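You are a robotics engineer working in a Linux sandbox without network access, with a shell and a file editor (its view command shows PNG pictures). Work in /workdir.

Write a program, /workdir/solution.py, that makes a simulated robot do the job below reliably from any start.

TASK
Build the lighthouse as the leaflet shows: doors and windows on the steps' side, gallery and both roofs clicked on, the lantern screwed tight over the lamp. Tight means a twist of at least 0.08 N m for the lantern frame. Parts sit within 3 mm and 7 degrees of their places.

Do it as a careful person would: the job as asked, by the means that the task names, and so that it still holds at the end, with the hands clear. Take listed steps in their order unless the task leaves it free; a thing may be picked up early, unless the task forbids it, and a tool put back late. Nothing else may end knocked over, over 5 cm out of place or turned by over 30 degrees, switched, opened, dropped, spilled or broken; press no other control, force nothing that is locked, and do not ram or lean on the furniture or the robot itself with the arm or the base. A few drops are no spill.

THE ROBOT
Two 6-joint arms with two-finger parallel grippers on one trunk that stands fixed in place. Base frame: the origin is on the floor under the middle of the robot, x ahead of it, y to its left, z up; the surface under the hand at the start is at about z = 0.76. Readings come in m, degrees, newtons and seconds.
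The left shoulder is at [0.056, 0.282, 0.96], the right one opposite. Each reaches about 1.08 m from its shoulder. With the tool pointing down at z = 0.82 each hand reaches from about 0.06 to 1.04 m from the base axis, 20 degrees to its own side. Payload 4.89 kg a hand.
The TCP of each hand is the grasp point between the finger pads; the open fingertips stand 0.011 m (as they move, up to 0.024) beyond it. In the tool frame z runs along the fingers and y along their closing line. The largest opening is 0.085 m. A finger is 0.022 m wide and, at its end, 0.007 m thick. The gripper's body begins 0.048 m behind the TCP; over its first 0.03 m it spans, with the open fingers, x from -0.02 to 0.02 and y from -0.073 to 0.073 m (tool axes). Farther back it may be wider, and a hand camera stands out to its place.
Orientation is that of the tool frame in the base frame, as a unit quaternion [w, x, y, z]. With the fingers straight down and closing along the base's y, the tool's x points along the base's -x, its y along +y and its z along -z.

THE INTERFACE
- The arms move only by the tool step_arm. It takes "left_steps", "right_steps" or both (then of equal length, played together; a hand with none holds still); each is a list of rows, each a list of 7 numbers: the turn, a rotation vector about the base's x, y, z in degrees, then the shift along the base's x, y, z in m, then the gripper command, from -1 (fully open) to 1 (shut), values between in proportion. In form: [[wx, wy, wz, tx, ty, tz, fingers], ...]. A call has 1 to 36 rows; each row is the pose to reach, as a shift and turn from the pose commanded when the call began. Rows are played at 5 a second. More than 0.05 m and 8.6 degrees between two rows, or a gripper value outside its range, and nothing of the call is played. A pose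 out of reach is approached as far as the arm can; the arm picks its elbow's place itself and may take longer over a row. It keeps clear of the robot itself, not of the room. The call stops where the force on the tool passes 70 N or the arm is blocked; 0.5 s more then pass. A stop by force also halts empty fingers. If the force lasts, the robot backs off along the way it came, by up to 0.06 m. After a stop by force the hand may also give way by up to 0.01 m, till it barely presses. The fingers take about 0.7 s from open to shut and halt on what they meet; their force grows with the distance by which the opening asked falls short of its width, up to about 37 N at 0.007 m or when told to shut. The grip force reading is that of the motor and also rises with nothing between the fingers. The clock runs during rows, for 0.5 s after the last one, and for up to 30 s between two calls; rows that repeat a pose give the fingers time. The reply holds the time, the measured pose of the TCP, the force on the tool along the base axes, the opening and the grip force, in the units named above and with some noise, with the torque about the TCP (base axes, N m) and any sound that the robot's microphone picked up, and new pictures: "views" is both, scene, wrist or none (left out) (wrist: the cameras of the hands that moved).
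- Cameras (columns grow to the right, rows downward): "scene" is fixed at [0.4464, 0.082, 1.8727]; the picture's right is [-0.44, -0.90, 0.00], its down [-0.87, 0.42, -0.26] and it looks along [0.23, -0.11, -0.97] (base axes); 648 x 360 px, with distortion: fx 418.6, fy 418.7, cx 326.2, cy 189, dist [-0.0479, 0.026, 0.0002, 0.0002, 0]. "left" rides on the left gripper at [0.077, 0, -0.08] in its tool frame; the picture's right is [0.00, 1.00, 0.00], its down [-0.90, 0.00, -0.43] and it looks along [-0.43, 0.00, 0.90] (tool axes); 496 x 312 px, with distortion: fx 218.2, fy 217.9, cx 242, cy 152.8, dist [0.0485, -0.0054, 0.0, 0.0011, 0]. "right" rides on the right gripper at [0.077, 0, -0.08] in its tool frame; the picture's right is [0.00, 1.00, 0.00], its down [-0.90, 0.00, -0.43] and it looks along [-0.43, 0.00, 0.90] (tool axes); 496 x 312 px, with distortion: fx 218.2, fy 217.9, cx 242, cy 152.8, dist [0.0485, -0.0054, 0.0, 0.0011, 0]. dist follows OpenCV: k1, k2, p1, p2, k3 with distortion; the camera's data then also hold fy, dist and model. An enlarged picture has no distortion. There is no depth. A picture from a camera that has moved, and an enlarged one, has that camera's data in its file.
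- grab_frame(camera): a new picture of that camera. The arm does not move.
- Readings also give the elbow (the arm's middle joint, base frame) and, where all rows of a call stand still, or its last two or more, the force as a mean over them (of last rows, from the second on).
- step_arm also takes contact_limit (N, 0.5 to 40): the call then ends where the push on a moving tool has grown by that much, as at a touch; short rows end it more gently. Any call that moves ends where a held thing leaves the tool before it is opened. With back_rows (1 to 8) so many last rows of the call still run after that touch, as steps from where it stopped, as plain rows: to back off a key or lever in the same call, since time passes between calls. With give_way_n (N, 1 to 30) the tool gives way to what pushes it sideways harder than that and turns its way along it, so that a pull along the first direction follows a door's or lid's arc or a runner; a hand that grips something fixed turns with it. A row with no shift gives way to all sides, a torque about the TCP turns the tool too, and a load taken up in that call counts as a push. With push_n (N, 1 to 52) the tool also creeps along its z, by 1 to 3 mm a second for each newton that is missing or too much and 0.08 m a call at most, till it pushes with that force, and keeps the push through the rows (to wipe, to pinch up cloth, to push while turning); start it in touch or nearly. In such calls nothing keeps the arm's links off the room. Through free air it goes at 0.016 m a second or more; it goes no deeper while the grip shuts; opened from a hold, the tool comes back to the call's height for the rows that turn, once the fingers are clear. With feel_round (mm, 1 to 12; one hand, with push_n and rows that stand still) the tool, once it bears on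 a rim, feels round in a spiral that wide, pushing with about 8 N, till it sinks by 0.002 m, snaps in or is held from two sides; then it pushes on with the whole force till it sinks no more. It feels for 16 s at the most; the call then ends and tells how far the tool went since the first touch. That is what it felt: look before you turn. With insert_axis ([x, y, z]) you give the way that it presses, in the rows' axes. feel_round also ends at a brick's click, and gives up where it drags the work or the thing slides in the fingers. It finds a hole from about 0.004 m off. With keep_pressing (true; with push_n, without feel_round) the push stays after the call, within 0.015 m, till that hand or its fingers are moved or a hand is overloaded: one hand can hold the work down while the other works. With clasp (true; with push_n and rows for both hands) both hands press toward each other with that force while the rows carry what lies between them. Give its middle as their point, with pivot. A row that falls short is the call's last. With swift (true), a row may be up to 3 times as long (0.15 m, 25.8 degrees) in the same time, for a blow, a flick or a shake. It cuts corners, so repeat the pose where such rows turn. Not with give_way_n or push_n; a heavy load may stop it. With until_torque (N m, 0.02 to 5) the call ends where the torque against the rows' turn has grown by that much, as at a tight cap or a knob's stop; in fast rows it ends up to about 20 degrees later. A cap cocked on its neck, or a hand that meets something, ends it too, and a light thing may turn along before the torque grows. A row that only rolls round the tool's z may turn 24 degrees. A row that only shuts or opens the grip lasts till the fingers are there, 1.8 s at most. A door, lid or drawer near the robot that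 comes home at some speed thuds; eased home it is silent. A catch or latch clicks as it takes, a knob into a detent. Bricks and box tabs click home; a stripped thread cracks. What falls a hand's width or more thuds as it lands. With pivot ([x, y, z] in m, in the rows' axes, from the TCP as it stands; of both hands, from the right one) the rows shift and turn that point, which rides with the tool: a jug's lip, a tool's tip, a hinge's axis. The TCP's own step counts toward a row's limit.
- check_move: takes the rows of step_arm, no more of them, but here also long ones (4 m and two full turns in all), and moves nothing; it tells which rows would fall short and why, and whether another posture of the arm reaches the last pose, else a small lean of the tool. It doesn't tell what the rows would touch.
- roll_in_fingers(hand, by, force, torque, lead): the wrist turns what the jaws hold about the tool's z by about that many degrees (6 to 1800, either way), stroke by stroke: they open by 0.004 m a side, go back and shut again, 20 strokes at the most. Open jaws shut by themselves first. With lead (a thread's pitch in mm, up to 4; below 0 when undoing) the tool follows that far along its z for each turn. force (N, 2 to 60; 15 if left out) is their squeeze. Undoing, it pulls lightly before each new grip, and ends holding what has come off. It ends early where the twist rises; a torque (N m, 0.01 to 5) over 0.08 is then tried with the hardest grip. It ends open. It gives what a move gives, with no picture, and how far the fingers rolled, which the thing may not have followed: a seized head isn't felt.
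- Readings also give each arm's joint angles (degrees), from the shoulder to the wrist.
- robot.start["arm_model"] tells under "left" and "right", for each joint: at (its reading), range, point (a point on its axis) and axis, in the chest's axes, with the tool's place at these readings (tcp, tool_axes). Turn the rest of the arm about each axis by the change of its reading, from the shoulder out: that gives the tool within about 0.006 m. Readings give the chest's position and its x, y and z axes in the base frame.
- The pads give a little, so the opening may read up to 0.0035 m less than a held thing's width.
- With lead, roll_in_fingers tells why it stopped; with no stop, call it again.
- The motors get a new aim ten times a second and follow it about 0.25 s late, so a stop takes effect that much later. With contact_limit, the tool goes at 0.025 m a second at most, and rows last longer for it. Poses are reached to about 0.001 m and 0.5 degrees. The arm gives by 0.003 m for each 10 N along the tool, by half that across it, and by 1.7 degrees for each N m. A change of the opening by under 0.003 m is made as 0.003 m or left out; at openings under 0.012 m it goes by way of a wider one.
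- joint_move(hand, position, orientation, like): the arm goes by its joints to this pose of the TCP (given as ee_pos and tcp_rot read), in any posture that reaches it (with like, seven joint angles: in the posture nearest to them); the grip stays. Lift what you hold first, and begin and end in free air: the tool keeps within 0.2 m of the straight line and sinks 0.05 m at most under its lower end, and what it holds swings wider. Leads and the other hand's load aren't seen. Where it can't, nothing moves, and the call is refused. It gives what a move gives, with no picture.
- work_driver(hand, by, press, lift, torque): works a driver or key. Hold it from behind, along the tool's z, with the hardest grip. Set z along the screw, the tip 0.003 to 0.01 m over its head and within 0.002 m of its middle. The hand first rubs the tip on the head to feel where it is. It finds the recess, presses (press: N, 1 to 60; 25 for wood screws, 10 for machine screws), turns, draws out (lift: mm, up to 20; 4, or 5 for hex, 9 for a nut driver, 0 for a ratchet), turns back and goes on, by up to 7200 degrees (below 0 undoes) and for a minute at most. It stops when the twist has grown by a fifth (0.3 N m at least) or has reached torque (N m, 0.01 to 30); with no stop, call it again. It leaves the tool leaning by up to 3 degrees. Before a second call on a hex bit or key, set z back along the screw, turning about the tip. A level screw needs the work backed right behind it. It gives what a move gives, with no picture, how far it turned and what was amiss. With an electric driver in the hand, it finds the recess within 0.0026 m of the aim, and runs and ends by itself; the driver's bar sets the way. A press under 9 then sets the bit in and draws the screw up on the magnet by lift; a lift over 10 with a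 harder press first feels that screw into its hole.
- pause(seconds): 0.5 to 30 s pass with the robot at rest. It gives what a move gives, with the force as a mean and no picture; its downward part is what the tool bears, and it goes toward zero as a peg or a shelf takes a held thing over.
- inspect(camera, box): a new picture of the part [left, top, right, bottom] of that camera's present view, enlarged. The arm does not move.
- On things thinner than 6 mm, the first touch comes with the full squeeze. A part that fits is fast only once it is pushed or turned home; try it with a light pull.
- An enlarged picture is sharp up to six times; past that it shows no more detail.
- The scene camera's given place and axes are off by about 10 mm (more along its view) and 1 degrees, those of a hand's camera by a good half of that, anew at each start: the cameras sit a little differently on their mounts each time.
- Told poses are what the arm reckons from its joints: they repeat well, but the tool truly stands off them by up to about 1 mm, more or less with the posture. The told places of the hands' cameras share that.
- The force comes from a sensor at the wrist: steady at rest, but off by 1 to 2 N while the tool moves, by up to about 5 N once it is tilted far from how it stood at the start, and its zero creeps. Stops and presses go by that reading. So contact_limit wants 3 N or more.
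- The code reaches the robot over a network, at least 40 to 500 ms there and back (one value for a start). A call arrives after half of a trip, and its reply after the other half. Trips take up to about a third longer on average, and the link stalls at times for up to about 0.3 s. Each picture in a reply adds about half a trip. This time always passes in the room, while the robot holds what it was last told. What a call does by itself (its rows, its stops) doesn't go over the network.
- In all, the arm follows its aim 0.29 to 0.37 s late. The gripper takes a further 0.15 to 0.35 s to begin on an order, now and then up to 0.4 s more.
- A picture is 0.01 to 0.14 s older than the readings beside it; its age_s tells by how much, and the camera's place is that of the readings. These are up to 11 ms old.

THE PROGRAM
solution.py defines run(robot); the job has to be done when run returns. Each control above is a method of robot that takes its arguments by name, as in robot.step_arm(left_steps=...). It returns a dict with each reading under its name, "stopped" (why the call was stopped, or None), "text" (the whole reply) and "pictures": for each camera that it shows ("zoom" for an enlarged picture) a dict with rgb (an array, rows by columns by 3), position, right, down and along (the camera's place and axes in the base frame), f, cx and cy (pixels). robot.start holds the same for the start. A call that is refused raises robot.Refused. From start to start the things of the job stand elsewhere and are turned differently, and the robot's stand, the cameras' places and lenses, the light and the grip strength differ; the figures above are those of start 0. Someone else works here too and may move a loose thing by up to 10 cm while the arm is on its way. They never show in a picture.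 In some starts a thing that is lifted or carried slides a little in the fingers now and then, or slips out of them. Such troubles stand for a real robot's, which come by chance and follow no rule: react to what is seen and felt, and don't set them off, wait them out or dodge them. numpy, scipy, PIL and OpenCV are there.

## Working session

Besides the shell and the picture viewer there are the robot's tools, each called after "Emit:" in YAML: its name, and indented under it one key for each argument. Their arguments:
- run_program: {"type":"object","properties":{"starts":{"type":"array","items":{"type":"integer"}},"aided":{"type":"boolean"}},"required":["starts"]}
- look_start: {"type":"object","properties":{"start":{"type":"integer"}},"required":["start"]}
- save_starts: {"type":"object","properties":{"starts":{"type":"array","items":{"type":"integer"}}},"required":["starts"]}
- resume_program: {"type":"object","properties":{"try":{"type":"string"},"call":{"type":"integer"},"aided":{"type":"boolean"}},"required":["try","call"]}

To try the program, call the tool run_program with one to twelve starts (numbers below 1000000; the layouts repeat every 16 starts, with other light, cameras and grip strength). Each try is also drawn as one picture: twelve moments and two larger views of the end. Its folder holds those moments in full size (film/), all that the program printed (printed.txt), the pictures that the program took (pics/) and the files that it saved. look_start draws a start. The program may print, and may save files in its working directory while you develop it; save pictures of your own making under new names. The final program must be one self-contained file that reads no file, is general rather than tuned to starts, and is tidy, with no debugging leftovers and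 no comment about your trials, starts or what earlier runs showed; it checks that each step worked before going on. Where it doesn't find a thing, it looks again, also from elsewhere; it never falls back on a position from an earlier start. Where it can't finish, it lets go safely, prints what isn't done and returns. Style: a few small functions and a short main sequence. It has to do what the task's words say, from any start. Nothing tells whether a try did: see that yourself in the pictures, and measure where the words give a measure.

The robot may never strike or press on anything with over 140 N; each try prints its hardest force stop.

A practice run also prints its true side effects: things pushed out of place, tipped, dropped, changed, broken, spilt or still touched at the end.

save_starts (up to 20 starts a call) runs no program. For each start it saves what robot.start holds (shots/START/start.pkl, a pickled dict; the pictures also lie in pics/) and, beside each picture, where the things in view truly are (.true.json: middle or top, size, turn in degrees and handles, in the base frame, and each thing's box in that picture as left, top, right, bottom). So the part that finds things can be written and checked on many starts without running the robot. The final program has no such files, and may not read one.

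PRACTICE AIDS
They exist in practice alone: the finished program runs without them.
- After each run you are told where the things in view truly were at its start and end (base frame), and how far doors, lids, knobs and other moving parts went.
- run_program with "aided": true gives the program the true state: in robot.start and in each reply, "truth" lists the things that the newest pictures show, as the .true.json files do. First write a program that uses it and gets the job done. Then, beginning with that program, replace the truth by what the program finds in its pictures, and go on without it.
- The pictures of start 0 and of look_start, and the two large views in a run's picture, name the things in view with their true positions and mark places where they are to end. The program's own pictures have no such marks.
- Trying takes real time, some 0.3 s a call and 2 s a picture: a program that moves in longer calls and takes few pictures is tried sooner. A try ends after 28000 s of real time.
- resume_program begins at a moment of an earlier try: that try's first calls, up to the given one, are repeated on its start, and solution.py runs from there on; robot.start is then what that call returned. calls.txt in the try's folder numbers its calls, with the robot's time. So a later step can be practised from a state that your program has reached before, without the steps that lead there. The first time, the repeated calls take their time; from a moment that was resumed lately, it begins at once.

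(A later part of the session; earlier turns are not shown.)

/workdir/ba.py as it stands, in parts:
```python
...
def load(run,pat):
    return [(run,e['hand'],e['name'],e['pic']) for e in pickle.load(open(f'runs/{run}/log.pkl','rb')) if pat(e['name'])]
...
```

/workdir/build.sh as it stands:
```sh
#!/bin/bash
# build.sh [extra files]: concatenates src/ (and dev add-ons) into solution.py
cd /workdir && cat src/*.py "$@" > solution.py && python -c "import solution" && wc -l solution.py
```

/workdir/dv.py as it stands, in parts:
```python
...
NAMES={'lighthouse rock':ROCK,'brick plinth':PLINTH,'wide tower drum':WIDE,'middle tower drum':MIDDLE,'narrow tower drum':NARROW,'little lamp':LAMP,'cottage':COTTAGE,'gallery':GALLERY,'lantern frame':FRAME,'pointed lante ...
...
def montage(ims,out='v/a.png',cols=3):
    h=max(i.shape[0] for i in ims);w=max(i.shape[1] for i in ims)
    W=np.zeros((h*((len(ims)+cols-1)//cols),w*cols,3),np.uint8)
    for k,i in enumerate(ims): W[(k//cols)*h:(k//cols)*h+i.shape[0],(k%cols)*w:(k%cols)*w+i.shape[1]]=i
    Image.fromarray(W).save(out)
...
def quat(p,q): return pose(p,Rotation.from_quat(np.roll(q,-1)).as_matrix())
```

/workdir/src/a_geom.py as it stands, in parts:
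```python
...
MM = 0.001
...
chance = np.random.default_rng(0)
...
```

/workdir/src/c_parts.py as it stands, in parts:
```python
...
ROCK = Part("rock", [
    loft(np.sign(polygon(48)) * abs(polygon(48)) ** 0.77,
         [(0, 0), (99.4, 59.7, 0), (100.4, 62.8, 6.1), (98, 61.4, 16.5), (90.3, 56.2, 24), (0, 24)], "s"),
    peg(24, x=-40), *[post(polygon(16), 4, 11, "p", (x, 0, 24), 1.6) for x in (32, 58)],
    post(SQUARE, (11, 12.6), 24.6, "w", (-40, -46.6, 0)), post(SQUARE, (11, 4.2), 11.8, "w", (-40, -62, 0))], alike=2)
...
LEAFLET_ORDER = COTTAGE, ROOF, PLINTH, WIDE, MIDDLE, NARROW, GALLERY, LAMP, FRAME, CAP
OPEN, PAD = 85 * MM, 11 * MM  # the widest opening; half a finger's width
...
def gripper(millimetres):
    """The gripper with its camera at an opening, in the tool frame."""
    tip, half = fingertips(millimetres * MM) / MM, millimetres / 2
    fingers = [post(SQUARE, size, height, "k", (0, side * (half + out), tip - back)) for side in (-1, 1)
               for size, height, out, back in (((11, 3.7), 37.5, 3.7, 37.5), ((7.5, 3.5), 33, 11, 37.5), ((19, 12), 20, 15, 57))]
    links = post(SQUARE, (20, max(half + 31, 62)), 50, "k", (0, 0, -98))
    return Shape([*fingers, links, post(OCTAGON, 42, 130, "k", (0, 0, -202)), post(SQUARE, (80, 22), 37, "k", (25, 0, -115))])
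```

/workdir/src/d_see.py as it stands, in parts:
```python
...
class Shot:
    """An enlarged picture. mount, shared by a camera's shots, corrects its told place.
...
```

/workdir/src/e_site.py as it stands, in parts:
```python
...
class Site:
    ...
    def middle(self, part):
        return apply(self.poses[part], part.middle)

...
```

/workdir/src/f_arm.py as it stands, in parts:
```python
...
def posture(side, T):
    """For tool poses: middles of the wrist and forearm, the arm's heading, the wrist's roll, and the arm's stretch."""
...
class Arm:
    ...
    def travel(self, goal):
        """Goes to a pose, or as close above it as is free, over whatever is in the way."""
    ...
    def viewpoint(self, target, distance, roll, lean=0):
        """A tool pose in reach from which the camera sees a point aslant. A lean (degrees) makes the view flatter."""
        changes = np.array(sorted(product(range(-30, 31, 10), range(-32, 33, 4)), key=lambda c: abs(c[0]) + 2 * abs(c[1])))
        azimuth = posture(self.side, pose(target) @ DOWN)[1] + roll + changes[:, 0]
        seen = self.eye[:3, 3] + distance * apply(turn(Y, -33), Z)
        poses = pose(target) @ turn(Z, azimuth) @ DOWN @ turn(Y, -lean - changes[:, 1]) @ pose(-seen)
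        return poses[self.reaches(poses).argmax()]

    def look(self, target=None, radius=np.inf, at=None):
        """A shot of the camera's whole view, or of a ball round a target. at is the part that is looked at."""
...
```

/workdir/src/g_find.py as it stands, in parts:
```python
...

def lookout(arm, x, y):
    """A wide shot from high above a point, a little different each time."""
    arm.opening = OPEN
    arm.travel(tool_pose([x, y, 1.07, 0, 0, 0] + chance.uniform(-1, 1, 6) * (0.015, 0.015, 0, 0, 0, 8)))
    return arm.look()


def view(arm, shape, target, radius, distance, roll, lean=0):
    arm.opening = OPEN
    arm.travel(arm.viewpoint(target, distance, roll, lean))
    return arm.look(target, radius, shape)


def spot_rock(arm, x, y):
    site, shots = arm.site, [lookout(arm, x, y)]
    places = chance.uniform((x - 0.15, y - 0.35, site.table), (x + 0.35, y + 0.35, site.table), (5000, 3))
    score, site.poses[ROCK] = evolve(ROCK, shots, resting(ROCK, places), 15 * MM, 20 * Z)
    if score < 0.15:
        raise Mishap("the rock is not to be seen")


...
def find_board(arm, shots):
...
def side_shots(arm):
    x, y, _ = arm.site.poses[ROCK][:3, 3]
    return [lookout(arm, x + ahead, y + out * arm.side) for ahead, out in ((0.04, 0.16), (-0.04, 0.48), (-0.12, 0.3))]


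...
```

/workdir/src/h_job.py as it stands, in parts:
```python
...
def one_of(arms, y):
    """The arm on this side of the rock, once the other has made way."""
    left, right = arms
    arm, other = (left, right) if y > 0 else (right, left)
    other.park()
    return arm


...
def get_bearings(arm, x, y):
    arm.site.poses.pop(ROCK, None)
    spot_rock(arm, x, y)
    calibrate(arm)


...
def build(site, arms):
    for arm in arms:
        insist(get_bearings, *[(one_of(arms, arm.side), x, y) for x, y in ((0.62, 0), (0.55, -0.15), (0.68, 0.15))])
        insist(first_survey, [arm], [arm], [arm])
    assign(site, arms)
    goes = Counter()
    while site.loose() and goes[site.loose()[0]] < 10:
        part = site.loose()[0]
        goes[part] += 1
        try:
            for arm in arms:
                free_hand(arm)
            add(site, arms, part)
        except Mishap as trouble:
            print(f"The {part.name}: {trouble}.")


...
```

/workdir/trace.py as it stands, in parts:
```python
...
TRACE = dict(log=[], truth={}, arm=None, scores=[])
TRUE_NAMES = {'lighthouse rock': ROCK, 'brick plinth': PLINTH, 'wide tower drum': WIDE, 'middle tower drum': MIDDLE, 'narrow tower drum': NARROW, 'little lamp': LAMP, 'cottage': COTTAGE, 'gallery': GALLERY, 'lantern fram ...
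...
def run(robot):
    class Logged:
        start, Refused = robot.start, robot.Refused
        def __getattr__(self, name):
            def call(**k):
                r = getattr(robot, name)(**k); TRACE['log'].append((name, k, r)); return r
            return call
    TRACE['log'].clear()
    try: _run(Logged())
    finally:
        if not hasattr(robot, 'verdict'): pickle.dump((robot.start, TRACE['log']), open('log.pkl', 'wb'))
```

```bash
cd /workdir && export OMP_NUM_THREADS=1 OPENBLAS_NUM_THREADS=1 && python - <<'E'
import pickle
log=pickle.load(open('/workdir/runs/005_start0/log.pkl','rb'))
print(log[3]['truth'][:2])
E
cat > x_survey.py <<'E'


def build(site, arms):
    shots = {}
    for arm in arms:
        TRACE['log'].append(('mark', ('calib', arm.name), None))
        try:
            get_bearings(one_of(arms, arm.side), 0.62, 0)
        except Mishap as e:
            print(e)
            continue
        TRACE['log'].append(('mark', ('side', arm.name, arm.mount.copy(), site.poses[ROCK].copy()), None))
        shots = side_shots(arm)
        try: site.boards.append(find_board(arm, shots))
        except Mishap as e: print(e)
        truth = {}
        for n, k, r in [(0, 0, arm.robot.start)] + TRACE['log']:
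            for t in (r or {}).get('truth') or []:
                if t['name'] in TRUE_NAMES: truth[TRUE_NAMES[t['name']]] = t
        mine = [p for p in LEAFLET_ORDER if p in truth and (truth[p]['centre'][1] - site.middle(ROCK)[1]) * arm.side > 0]
        np.random.default_rng(int(truth[ROCK]['yaw'] % 360 * 10)).shuffle(mine)
        mine.sort(key=lambda p: truth[p]['tilt'] < 3)
        for p in mine[:2 if arm.side > 0 else 3]:
            TRACE['log'].append(('mark', ('examine', arm.name, p.name, truth[p]), None))
            rolls = np.array([125, 0, -125]) + chance.uniform(-25, 25)
            rolls = rolls if posture(arm.side, arm.tool)[2] > 0 else rolls[::-1]
            try: [view(arm, p, np.array(truth[p]['centre']) + chance.normal(size=3) * 3 * MM, p.radius + 0.018, 0.2, roll) for roll in rolls]
            except Mishap as e: print(e)
    site.poses = {ROCK: site.poses[ROCK]}
E
./build.sh trace.py x_survey.py
```

```text
[{'name': 'lighthouse rock', 'centre': [0.702, 0.063, 0.778], 'size': [0.2, 0.128, 0.036], 'yaw': 33.0, 'tilt': 0, 'foot_top_z': [0.76, 0.796]}, {'name': 'brick plinth', 'centre': [0.74, 0.389, 0.79], 'size': [0.056, 0.056, 0.042], 'yaw': -65.0, 'tilt': 0, 'foot_top_z': [0.769, 0.811]}]
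1250 solution.py
```

Emit:
run_program:
  starts: [17,19,22,23]
  aided: true

```text
start 17: the program ran to its end; ended at 175 s after 72 calls; force stops 0; side effects: none; picture: runs/010_start17/film.png
truly, at the start (base frame, m): lighthouse rock middle [0.637, -0.028, 0.778], turned 178.0 degrees; brick plinth middle [0.672, 0.366, 0.79], turned 129.0 degrees; wide tower drum middle [0.628, 0.141, 0.801], turned 105.0 degrees; middle tower drum middle [0.565, 0.226, 0.801], turned 53.0 degrees; narrow tower drum middle [0.457, 0.317, 0.778], turned -76.0 degrees; little lamp middle [0.678, -0.196, 0.787], turned -52.0 degrees; cottage middle [0.63, -0.209, 0.788], turned -81.0 degrees; gallery middle [0.535, -0.139, 0.778], turned 92.0 degrees; lantern frame middle [0.595, -0.35, 0.787], turned 61.0 degrees; pointed lantern roof middle [0.643, -0.455, 0.787], turned 95.0 degrees; cottage roof middle [0.507, -0.408, 0.781], turned 115.0 degrees; lighthouse parts board middle [0.615, -0.305, 0.764], turned -90.0 degrees; lighthouse parts board middle [0.626, 0.27, 0.764], turned -95.0 degrees; striped menu card middle [0.827, -0.454, 0.799], turned -121.0 degrees; wrapped whale biscuit middle [0.904, -0.485, 0.831], turned -119.0 degrees; leaflet middle [0.88, -0.02, 0.893], turned -90.0 degrees
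truly, at the end (base frame, m): lighthouse rock middle [0.637, -0.028, 0.778], turned 178.0 degrees; brick plinth middle [0.672, 0.366, 0.79], turned 129.0 degrees; wide tower drum middle [0.628, 0.141, 0.801], turned 105.0 degrees; middle tower drum middle [0.565, 0.226, 0.801], turned 53.0 degrees; narrow tower drum middle [0.457, 0.317, 0.778], turned -76.0 degrees; little lamp middle [0.678, -0.196, 0.787], turned -52.0 degrees; cottage middle [0.63, -0.209, 0.788], turned -81.0 degrees; gallery middle [0.535, -0.139, 0.778], turned 92.0 degrees; lantern frame middle [0.595, -0.35, 0.787], turned 61.0 degrees; pointed lantern roof middle [0.643, -0.455, 0.787], turned 95.0 degrees; cottage roof middle [0.507, -0.408, 0.781], turned 115.0 degrees; lighthouse parts board middle [0.615, -0.305, 0.764], turned -90.0 degrees; lighthouse parts board middle [0.626, 0.27, 0.764], turned -95.0 degrees; side plate middle [0.58, -0.74, 0.77], turned -90.0 degrees; side plate middle [0.58, 0.74, 0.77], turned -90.0 degrees; wrapped whale biscuit middle [0.797, 0.547, 0.813], turned -54.0 degrees
  #14 calibrate left [637.9 -29.  759.8] yaw 178.0 tilt 0.0 mount [  0.79   6.24 -13.3 ] [-0.4   0.88  0.3 ] [0.46 0.29]
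  #22 find_board [626.4 270.8 759.8] yaw 174.0 tilt 0.0
  #51 calibrate right [637.4 -29.1 760.4] yaw 178.4 tilt 0.0 mount [1.46 0.51 7.22] [0.94 0.43 0.  ] [0.47 0.29]
  #58 find_board [ 615.2 -305.3  760.4] yaw 0.1 tilt 0.0
Not done: cottage, cottage roof, plinth, wide drum, middle drum, narrow drum, gallery, lamp, lantern frame, pointed roof.

start 19: the program ran to its end; ended at 162 s after 73 calls; force stops 0; side effects: none; picture: runs/010_start19/film.png
truly, at the start (base frame, m): lighthouse rock middle [0.772, -0.071, 0.778], turned -95.0 degrees; brick plinth middle [0.726, 0.297, 0.79], turned -16.0 degrees; wide tower drum middle [0.714, 0.09, 0.798], turned -123.0 degrees; middle tower drum middle [0.762, 0.191, 0.801], turned 109.0 degrees; narrow tower drum middle [0.739, 0.465, 0.778], turned -2.0 degrees; little lamp middle [0.6, -0.483, 0.787], turned -89.0 degrees; cottage middle [0.801, -0.446, 0.788], turned 168.0 degrees; gallery middle [0.593, -0.283, 0.782], turned -74.0 degrees; lantern frame middle [0.695, -0.245, 0.787], turned -103.0 degrees; pointed lantern roof middle [0.805, -0.329, 0.787], turned -34.0 degrees; cottage roof middle [0.582, -0.403, 0.78], turned 1.0 degrees; lighthouse parts board middle [0.71, -0.361, 0.764], turned -90.0 degrees; lighthouse parts board middle [0.737, 0.259, 0.764], turned -89.0 degrees
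truly, at the end (base frame, m): lighthouse rock middle [0.772, -0.071, 0.778], turned -95.0 degrees; brick plinth middle [0.726, 0.297, 0.79], turned -16.0 degrees; wide tower drum middle [0.714, 0.09, 0.798], turned -123.0 degrees; middle tower drum middle [0.762, 0.191, 0.801], turned 109.0 degrees; narrow tower drum middle [0.739, 0.465, 0.778], turned -2.0 degrees; little lamp middle [0.6, -0.483, 0.787], turned -89.0 degrees; cottage middle [0.801, -0.446, 0.788], turned 168.0 degrees; gallery middle [0.593, -0.283, 0.782], turned -74.0 degrees; lantern frame middle [0.695, -0.245, 0.787], turned -103.0 degrees; pointed lantern roof middle [0.805, -0.329, 0.787], turned -34.0 degrees; cottage roof middle [0.582, -0.403, 0.78], turned 1.0 degrees; lighthouse parts board middle [0.71, -0.361, 0.764], turned -90.0 degrees; side plate middle [0.68, 0.69, 0.77], turned -90.0 degrees
  #14 calibrate left [774.9 -69.1 759.3] yaw -95.5 tilt 0.0 mount [2.09 1.19 4.45] [-0.41 -0.01 -0.16] [0.55 0.37]
  #22 find_board [737.2 261.  759.3] yaw -178.7 tilt 0.0
  #51 calibrate right [774.1 -71.  760.1] yaw -95.4 tilt 0.0 mount [ 0.32 -3.04  2.57] [-0.32  0.44 -0.39] [0.56 0.37]
  #59 find_board [ 709.5 -360.3  760.1] yaw 0.1 tilt 0.0
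Not done: cottage, cottage roof, plinth, wide drum, middle drum, narrow drum, gallery, lamp, lantern frame, pointed roof.

start 22: the program ran to its end; ended at 164 s after 72 calls; force stops 0; side effects: none; picture: runs/010_start22/film.png
truly, at the start (base frame, m): lighthouse rock middle [0.705, 0.14, 0.778], turned -158.0 degrees; brick plinth middle [0.749, 0.485, 0.79], turned -36.0 degrees; wide tower drum middle [0.675, 0.391, 0.801], turned -178.0 degrees; middle tower drum middle [0.751, 0.587, 0.801], turned -23.0 degrees; narrow tower drum middle [0.619, 0.248, 0.778], turned -8.0 degrees; little lamp middle [0.706, -0.3, 0.787], turned -63.0 degrees; cottage middle [0.586, -0.112, 0.786], turned 70.0 degrees; gallery middle [0.72, -0.032, 0.782], turned -167.0 degrees; lantern frame middle [0.802, -0.037, 0.787], turned -93.0 degrees; pointed lantern roof middle [0.802, -0.106, 0.787], turned -161.0 degrees; cottage roof middle [0.632, -0.252, 0.781], turned 173.0 degrees; lighthouse parts board middle [0.728, 0.447, 0.764], turned -94.0 degrees; lighthouse parts board middle [0.715, -0.155, 0.764], turned -90.0 degrees; striped menu card middle [0.944, 0.506, 0.802], turned -55.0 degrees
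truly, at the end (base frame, m): lighthouse rock middle [0.705, 0.14, 0.778], turned -158.0 degrees; brick plinth middle [0.749, 0.485, 0.79], turned -36.0 degrees; wide tower drum middle [0.675, 0.391, 0.801], turned -178.0 degrees; middle tower drum middle [0.751, 0.587, 0.801], turned -23.0 degrees; narrow tower drum middle [0.619, 0.248, 0.778], turned -8.0 degrees; little lamp middle [0.706, -0.3, 0.787], turned -63.0 degrees; cottage middle [0.586, -0.112, 0.786], turned 70.0 degrees; gallery middle [0.72, -0.032, 0.782], turned -167.0 degrees; lantern frame middle [0.802, -0.037, 0.787], turned -93.0 degrees; pointed lantern roof middle [0.802, -0.106, 0.787], turned -161.0 degrees; cottage roof middle [0.632, -0.252, 0.781], turned 173.0 degrees; side plate middle [0.68, -0.59, 0.77], turned -90.0 degrees; lighthouse parts board middle [0.728, 0.447, 0.764], turned -94.0 degrees
  #15 calibrate left [706.4 137.8 759.8] yaw -157.4 tilt 0.0 mount [-2.78  1.48 -0.15] [-1.27  0.03  0.2 ] [0.5  0.33]
  #23 find_board [728.4 446.1 759.8] yaw -4.0 tilt 0.0
  #52 calibrate right [705.8 137.6 760.4] yaw -157.6 tilt 0.0 mount [0.54 0.57 1.21] [-0.42  0.54  0.46] [0.32 0.48]
  #59 find_board [ 714.4 -155.7  760.4] yaw -0.2 tilt 0.0
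Not done: cottage, cottage roof, plinth, wide drum, middle drum, narrow drum, gallery, lamp, lantern frame, pointed roof.

start 23: the program ran to its end; ended at 37 s after 16 calls; force stops 0; side effects: none; picture: runs/010_start23/film.png
truly, at the start (base frame, m): lighthouse rock middle [0.817, -0.048, 0.778], turned -93.0 degrees; brick plinth middle [0.788, 0.364, 0.79], turned 101.0 degrees; wide tower drum middle [0.783, 0.158, 0.801], turned -81.0 degrees; middle tower drum middle [0.686, 0.178, 0.801], turned -140.0 degrees; narrow tower drum middle [0.764, 0.273, 0.8], turned 61.0 degrees; little lamp middle [0.779, -0.308, 0.787], turned -155.0 degrees; cottage middle [0.632, -0.445, 0.787], turned -171.0 degrees; gallery middle [0.802, -0.222, 0.782], turned -139.0 degrees; lantern frame middle [0.837, -0.549, 0.776], turned -7.0 degrees; pointed lantern roof middle [0.643, -0.271, 0.787], turned 96.0 degrees; cottage roof middle [0.732, -0.406, 0.781], turned 166.0 degrees; lighthouse parts board middle [0.757, -0.36, 0.764], turned -88.0 degrees; lighthouse parts board middle [0.738, 0.286, 0.764], turned -90.0 degrees
truly, at the end (base frame, m): lighthouse rock middle [0.817, -0.048, 0.778], turned -93.0 degrees; brick plinth middle [0.788, 0.364, 0.79], turned 101.0 degrees; wide tower drum middle [0.783, 0.158, 0.801], turned -81.0 degrees; middle tower drum middle [0.686, 0.178, 0.801], turned -140.0 degrees; narrow tower drum middle [0.764, 0.273, 0.8], turned 61.0 degrees; little lamp middle [0.779, -0.308, 0.787], turned -155.0 degrees; cottage middle [0.632, -0.445, 0.787], turned -171.0 degrees; gallery middle [0.802, -0.222, 0.782], turned -139.0 degrees; lantern frame middle [0.837, -0.549, 0.776], turned -7.0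 degrees; pointed lantern roof middle [0.643, -0.271, 0.787], turned 96.0 degrees; cottage roof middle [0.732, -0.406, 0.781], turned 166.0 degrees
  #14 calibrate left [819.  -46.6 760. ] yaw -93.7 tilt 0.0 mount [ 3.05 -2.07 -7.9 ] [0.53 0.29 0.44] [0.52 0.36]
Gave up: the left arm did not get where it was sent.
Not done: cottage, cottage roof, plinth, wide drum, middle drum, narrow drum, gallery, lamp, lantern frame, pointed roof.
```

```bash
ls /workdir/runs
```

```text
002_start0
003_start0
005_start0
005_start16
006_start0
007_start0
008_start0
009_start0
010_start17
010_start19
010_start22
010_start23
```

```bash
cd /workdir && export OMP_NUM_THREADS=1 OPENBLAS_NUM_THREADS=1 && cat >> dv.py <<'E'
class Replay:
    """Sections of a survey log: (mark, [(tool pose, width, picture)])."""
    def __init__(s,folder):
        s.start,log=pickle.load(open(f'/workdir/runs/{folder}/log.pkl','rb')); s.sections=[]; last=s.start; s.truth={}
        for n,k,r in [(0,0,s.start)]+log:
            for t in (r or {}).get('truth') or []:
                if t['name'] in NAMES: s.truth[NAMES[t['name']]]=t
            if n=='mark': s.sections.append((k,[]))
            elif n=='inspect': h=k['camera']; s.sections[-1][1].append((quat(last[h+'_ee_pos'],last[h+'_tcp_rot']),last[h+'_gripper_width'],r['pictures']['zoom']))
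            elif n: last=r
    def shots(s,views,mount,depth=1): return [Shot(p,mount,[(gripper(round(w/MM)),T)],depth) for T,w,p in views]
E
cat > t1.py <<'E'
exec(open('/workdir/dv.py').read())
ims=[]
for f in sys.argv[1:]:
    R=Replay(f)
    for m,v in R.sections:
        if m[0]=='side': ims+=[p['rgb'] for _,_,p in v]
montage(ims)
E
python t1.py 010_start17 010_start19
```

```text
Traceback (most recent call last):
  File "/workdir/t1.py", line 4, in <module>
    R=Replay(f)
  File "<string>", line 32, in __init__
FileNotFoundError: [Errno 2] No such file or directory: '/workdir/runs/010_start17/log.pkl'
```

View /workdir/v/a.png

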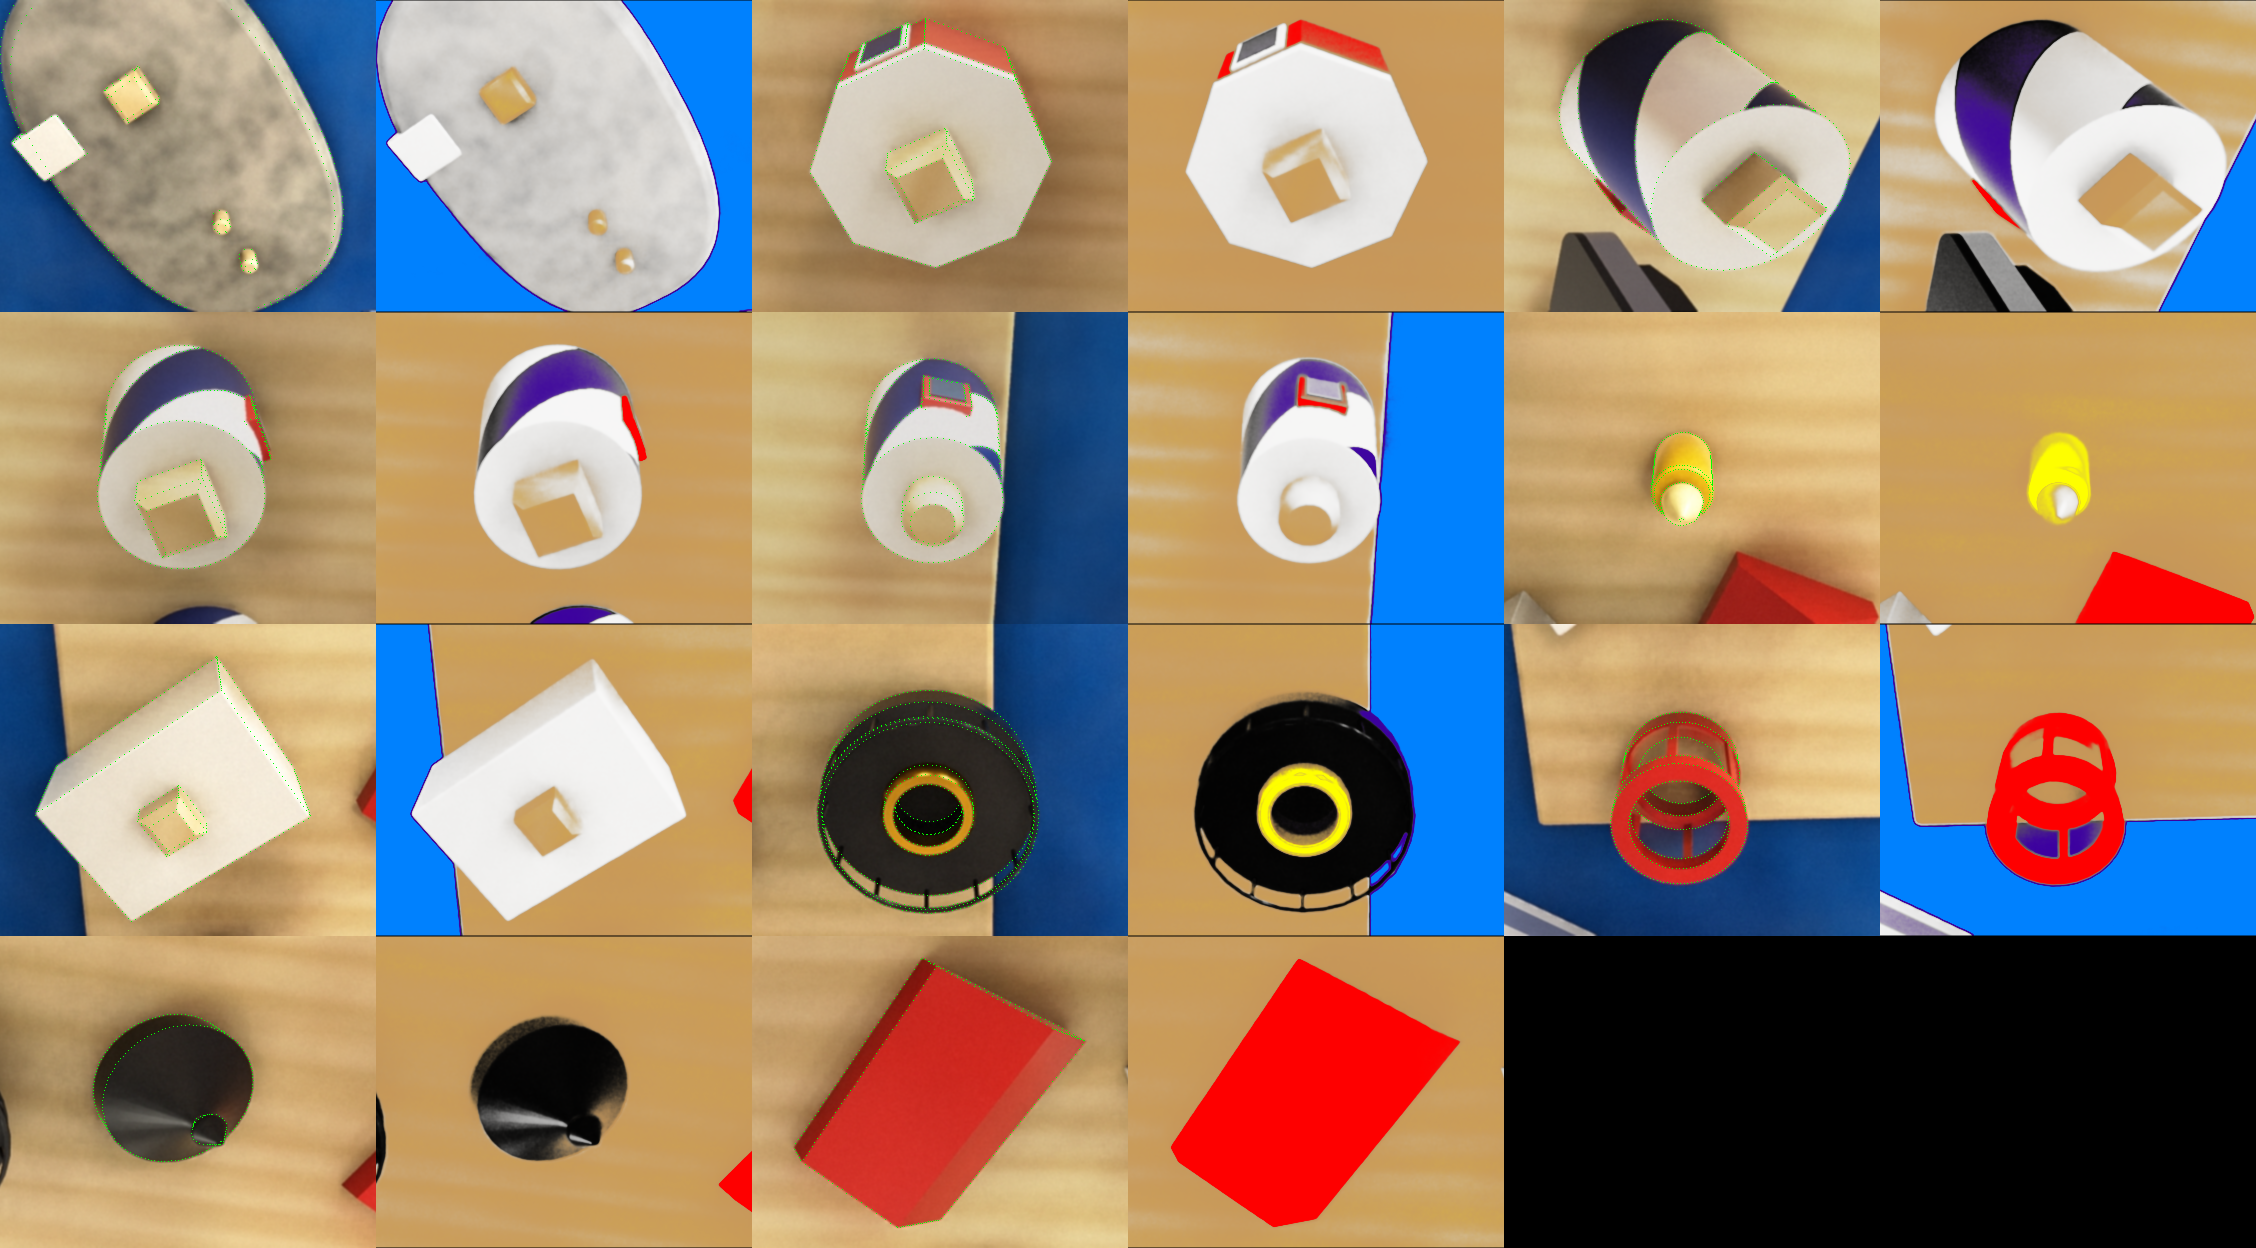

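```bash
cd /workdir && ls runs/010_start17 runs/010_start17/pics | head -30; ls runs/010_start17/pics | wc -l; head -c 1200 runs/010_start17/calls.txt; f=$(ls runs/010_start17/pics/*zoom*.json | head -2); for x in $f; do echo $x; head -c 700 $x; echo; done
```

```text
runs/010_start17:
calls.txt
film
film.png
pics
printed.txt
solution.py

runs/010_start17/pics:
000_left.json
000_left.png
000_right.json
000_right.png
000_scene.json
000_scene.png
003_zoom.json
003_zoom.png
007_zoom.json
007_zoom.png
009_zoom.json
009_zoom.png
012_zoom.json
012_zoom.png
014_zoom.json
014_zoom.png
017_zoom.json
017_zoom.png
021_zoom.json
021_zoom.png
024_zoom.json
72
1 2.7 s step_arm
2 5.0 s step_arm
3 5.5 s inspect
4 10.8 s step_arm
5 11.1 s inspect
6 15.2 s step_arm
7 15.5 s inspect
8 19.1 s step_arm
9 19.4 s inspect
10 23.2 s step_arm
11 23.5 s inspect
12 27.8 s step_arm
13 28.1 s inspect
14 35.5 s step_arm
15 37.7 s step_arm
16 38.0 s inspect
17 41.7 s step_arm
18 42.0 s inspect
19 45.0 s step_arm
20 45.3 s inspect
21 50.4 s step_arm
22 50.7 s inspect
23 55.6 s step_arm
24 55.9 s inspect
25 60.9 s step_arm
26 61.1 s inspect
27 63.9 s step_arm
28 64.2 s inspect
29 69.1 s step_arm
30 69.4 s inspect
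31 74.3 s step_arm
32 74.6 s inspect
33 79.5 s step_arm
34 84.0 s step_arm
35 84.3 s inspect
36 89.8 s step_arm
37 92.0 s step_arm
38 92.3 s inspect
39 96.6 s step_arm
40 96.9 s inspect
41 100.6 s step_arm
42 100.9 s inspect
43 104.7 s step_arm
44 105.0 s inspect
45 109.2 s step_arm
46 109.5 s inspect
47 116.3 s step_arm
48 116.6 s inspect
49 120.2 s step_arm
50 120.5 s inspect
51 123.4 s step_arm
52 123.7 s inspect
53 129.4 s step_arm
54 131.2 s step_arm
55 131.5 s inspect
56 136.4 s step_arm
57 136.8 s inspect
58 141.8 s step_arm
59 142.1 s inspect
60 145.5 s step_arm
61 145.8 s inspect
62 150.8 s step_arm
63 151.1 s inspect
64 156.0 s step_arm
6runs/010_start17/pics/003_zoom.json
{"position": [0.5452, 0.0162, 1.1501], "right": [0.0244, 0.9997, -0.0036], "down": [0.902, -0.0205, 0.4312], "along": [0.4311, -0.0138, -0.9022], "f": 222.5, "cx": 243.3, "cy": 152.6, "age_s": 0.109}
runs/010_start17/pics/007_zoom.json
{"position": [0.6358, -0.0305, 1.0362], "right": [-0.9925, -0.1226, 0.0012], "down": [-0.1218, 0.9843, -0.1272], "along": [0.0144, -0.1264, -0.9918], "f": 370.7, "cx": 249.2, "cy": 111.3, "age_s": 0.114}
```

```bash
cd /workdir && export OMP_NUM_THREADS=1 OPENBLAS_NUM_THREADS=1 && python - <<'E'
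p='src/g_find.py'; s=open(p).read()
a=s.index('def lookout'); b=s.index('def spot_rock')
s=s[:a]+'''def view(arm, shape, target, radius, distance, roll, lean=0):
    arm.opening = OPEN
    arm.travel(arm.viewpoint(target, distance, roll, lean))
    return arm.look(target, radius, shape)


def lookout(arm, x, y, roll=0):
    """A wide shot of the table round a point, a little different each time."""
    return view(arm, None, np.array([x, y, arm.site.table]), np.inf, 0.42, roll + chance.uniform(-12, 12), -8)


'''+s[b:]
s=s.replace("(x - 0.15, y - 0.35, site.table), (x + 0.35, y + 0.35, site.table)","(x - 0.25, y - 0.35, site.table), (x + 0.25, y + 0.35, site.table)")
s=s.replace("    return [lookout(arm, x + ahead, y + out * arm.side) for ahead, out in ((0.04, 0.16), (-0.04, 0.48), (-0.12, 0.3))]",
"    return [lookout(arm, x - 0.02, y + 0.3 * arm.side, roll) for roll in (-55, 0, 55)]")
open(p,'w').write(s)
p='trace.py'; s=open(p).read()
s=s.replace("if not hasattr(robot, 'verdict'):","if type(robot).__name__ != 'Fake':")
open(p,'w').write(s)
p='src/h_job.py'; s=open(p).read()
s=s.replace("((0.62, 0), (0.55, -0.15), (0.68, 0.15))","((0.7, 0), (0.6, -0.15), (0.75, 0.15))")
open(p,'w').write(s)
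E
sed -i 's/0.62, 0)/0.7, 0)/' x_survey.py; ./build.sh trace.py x_survey.py
```

```text
1248 solution.py
```

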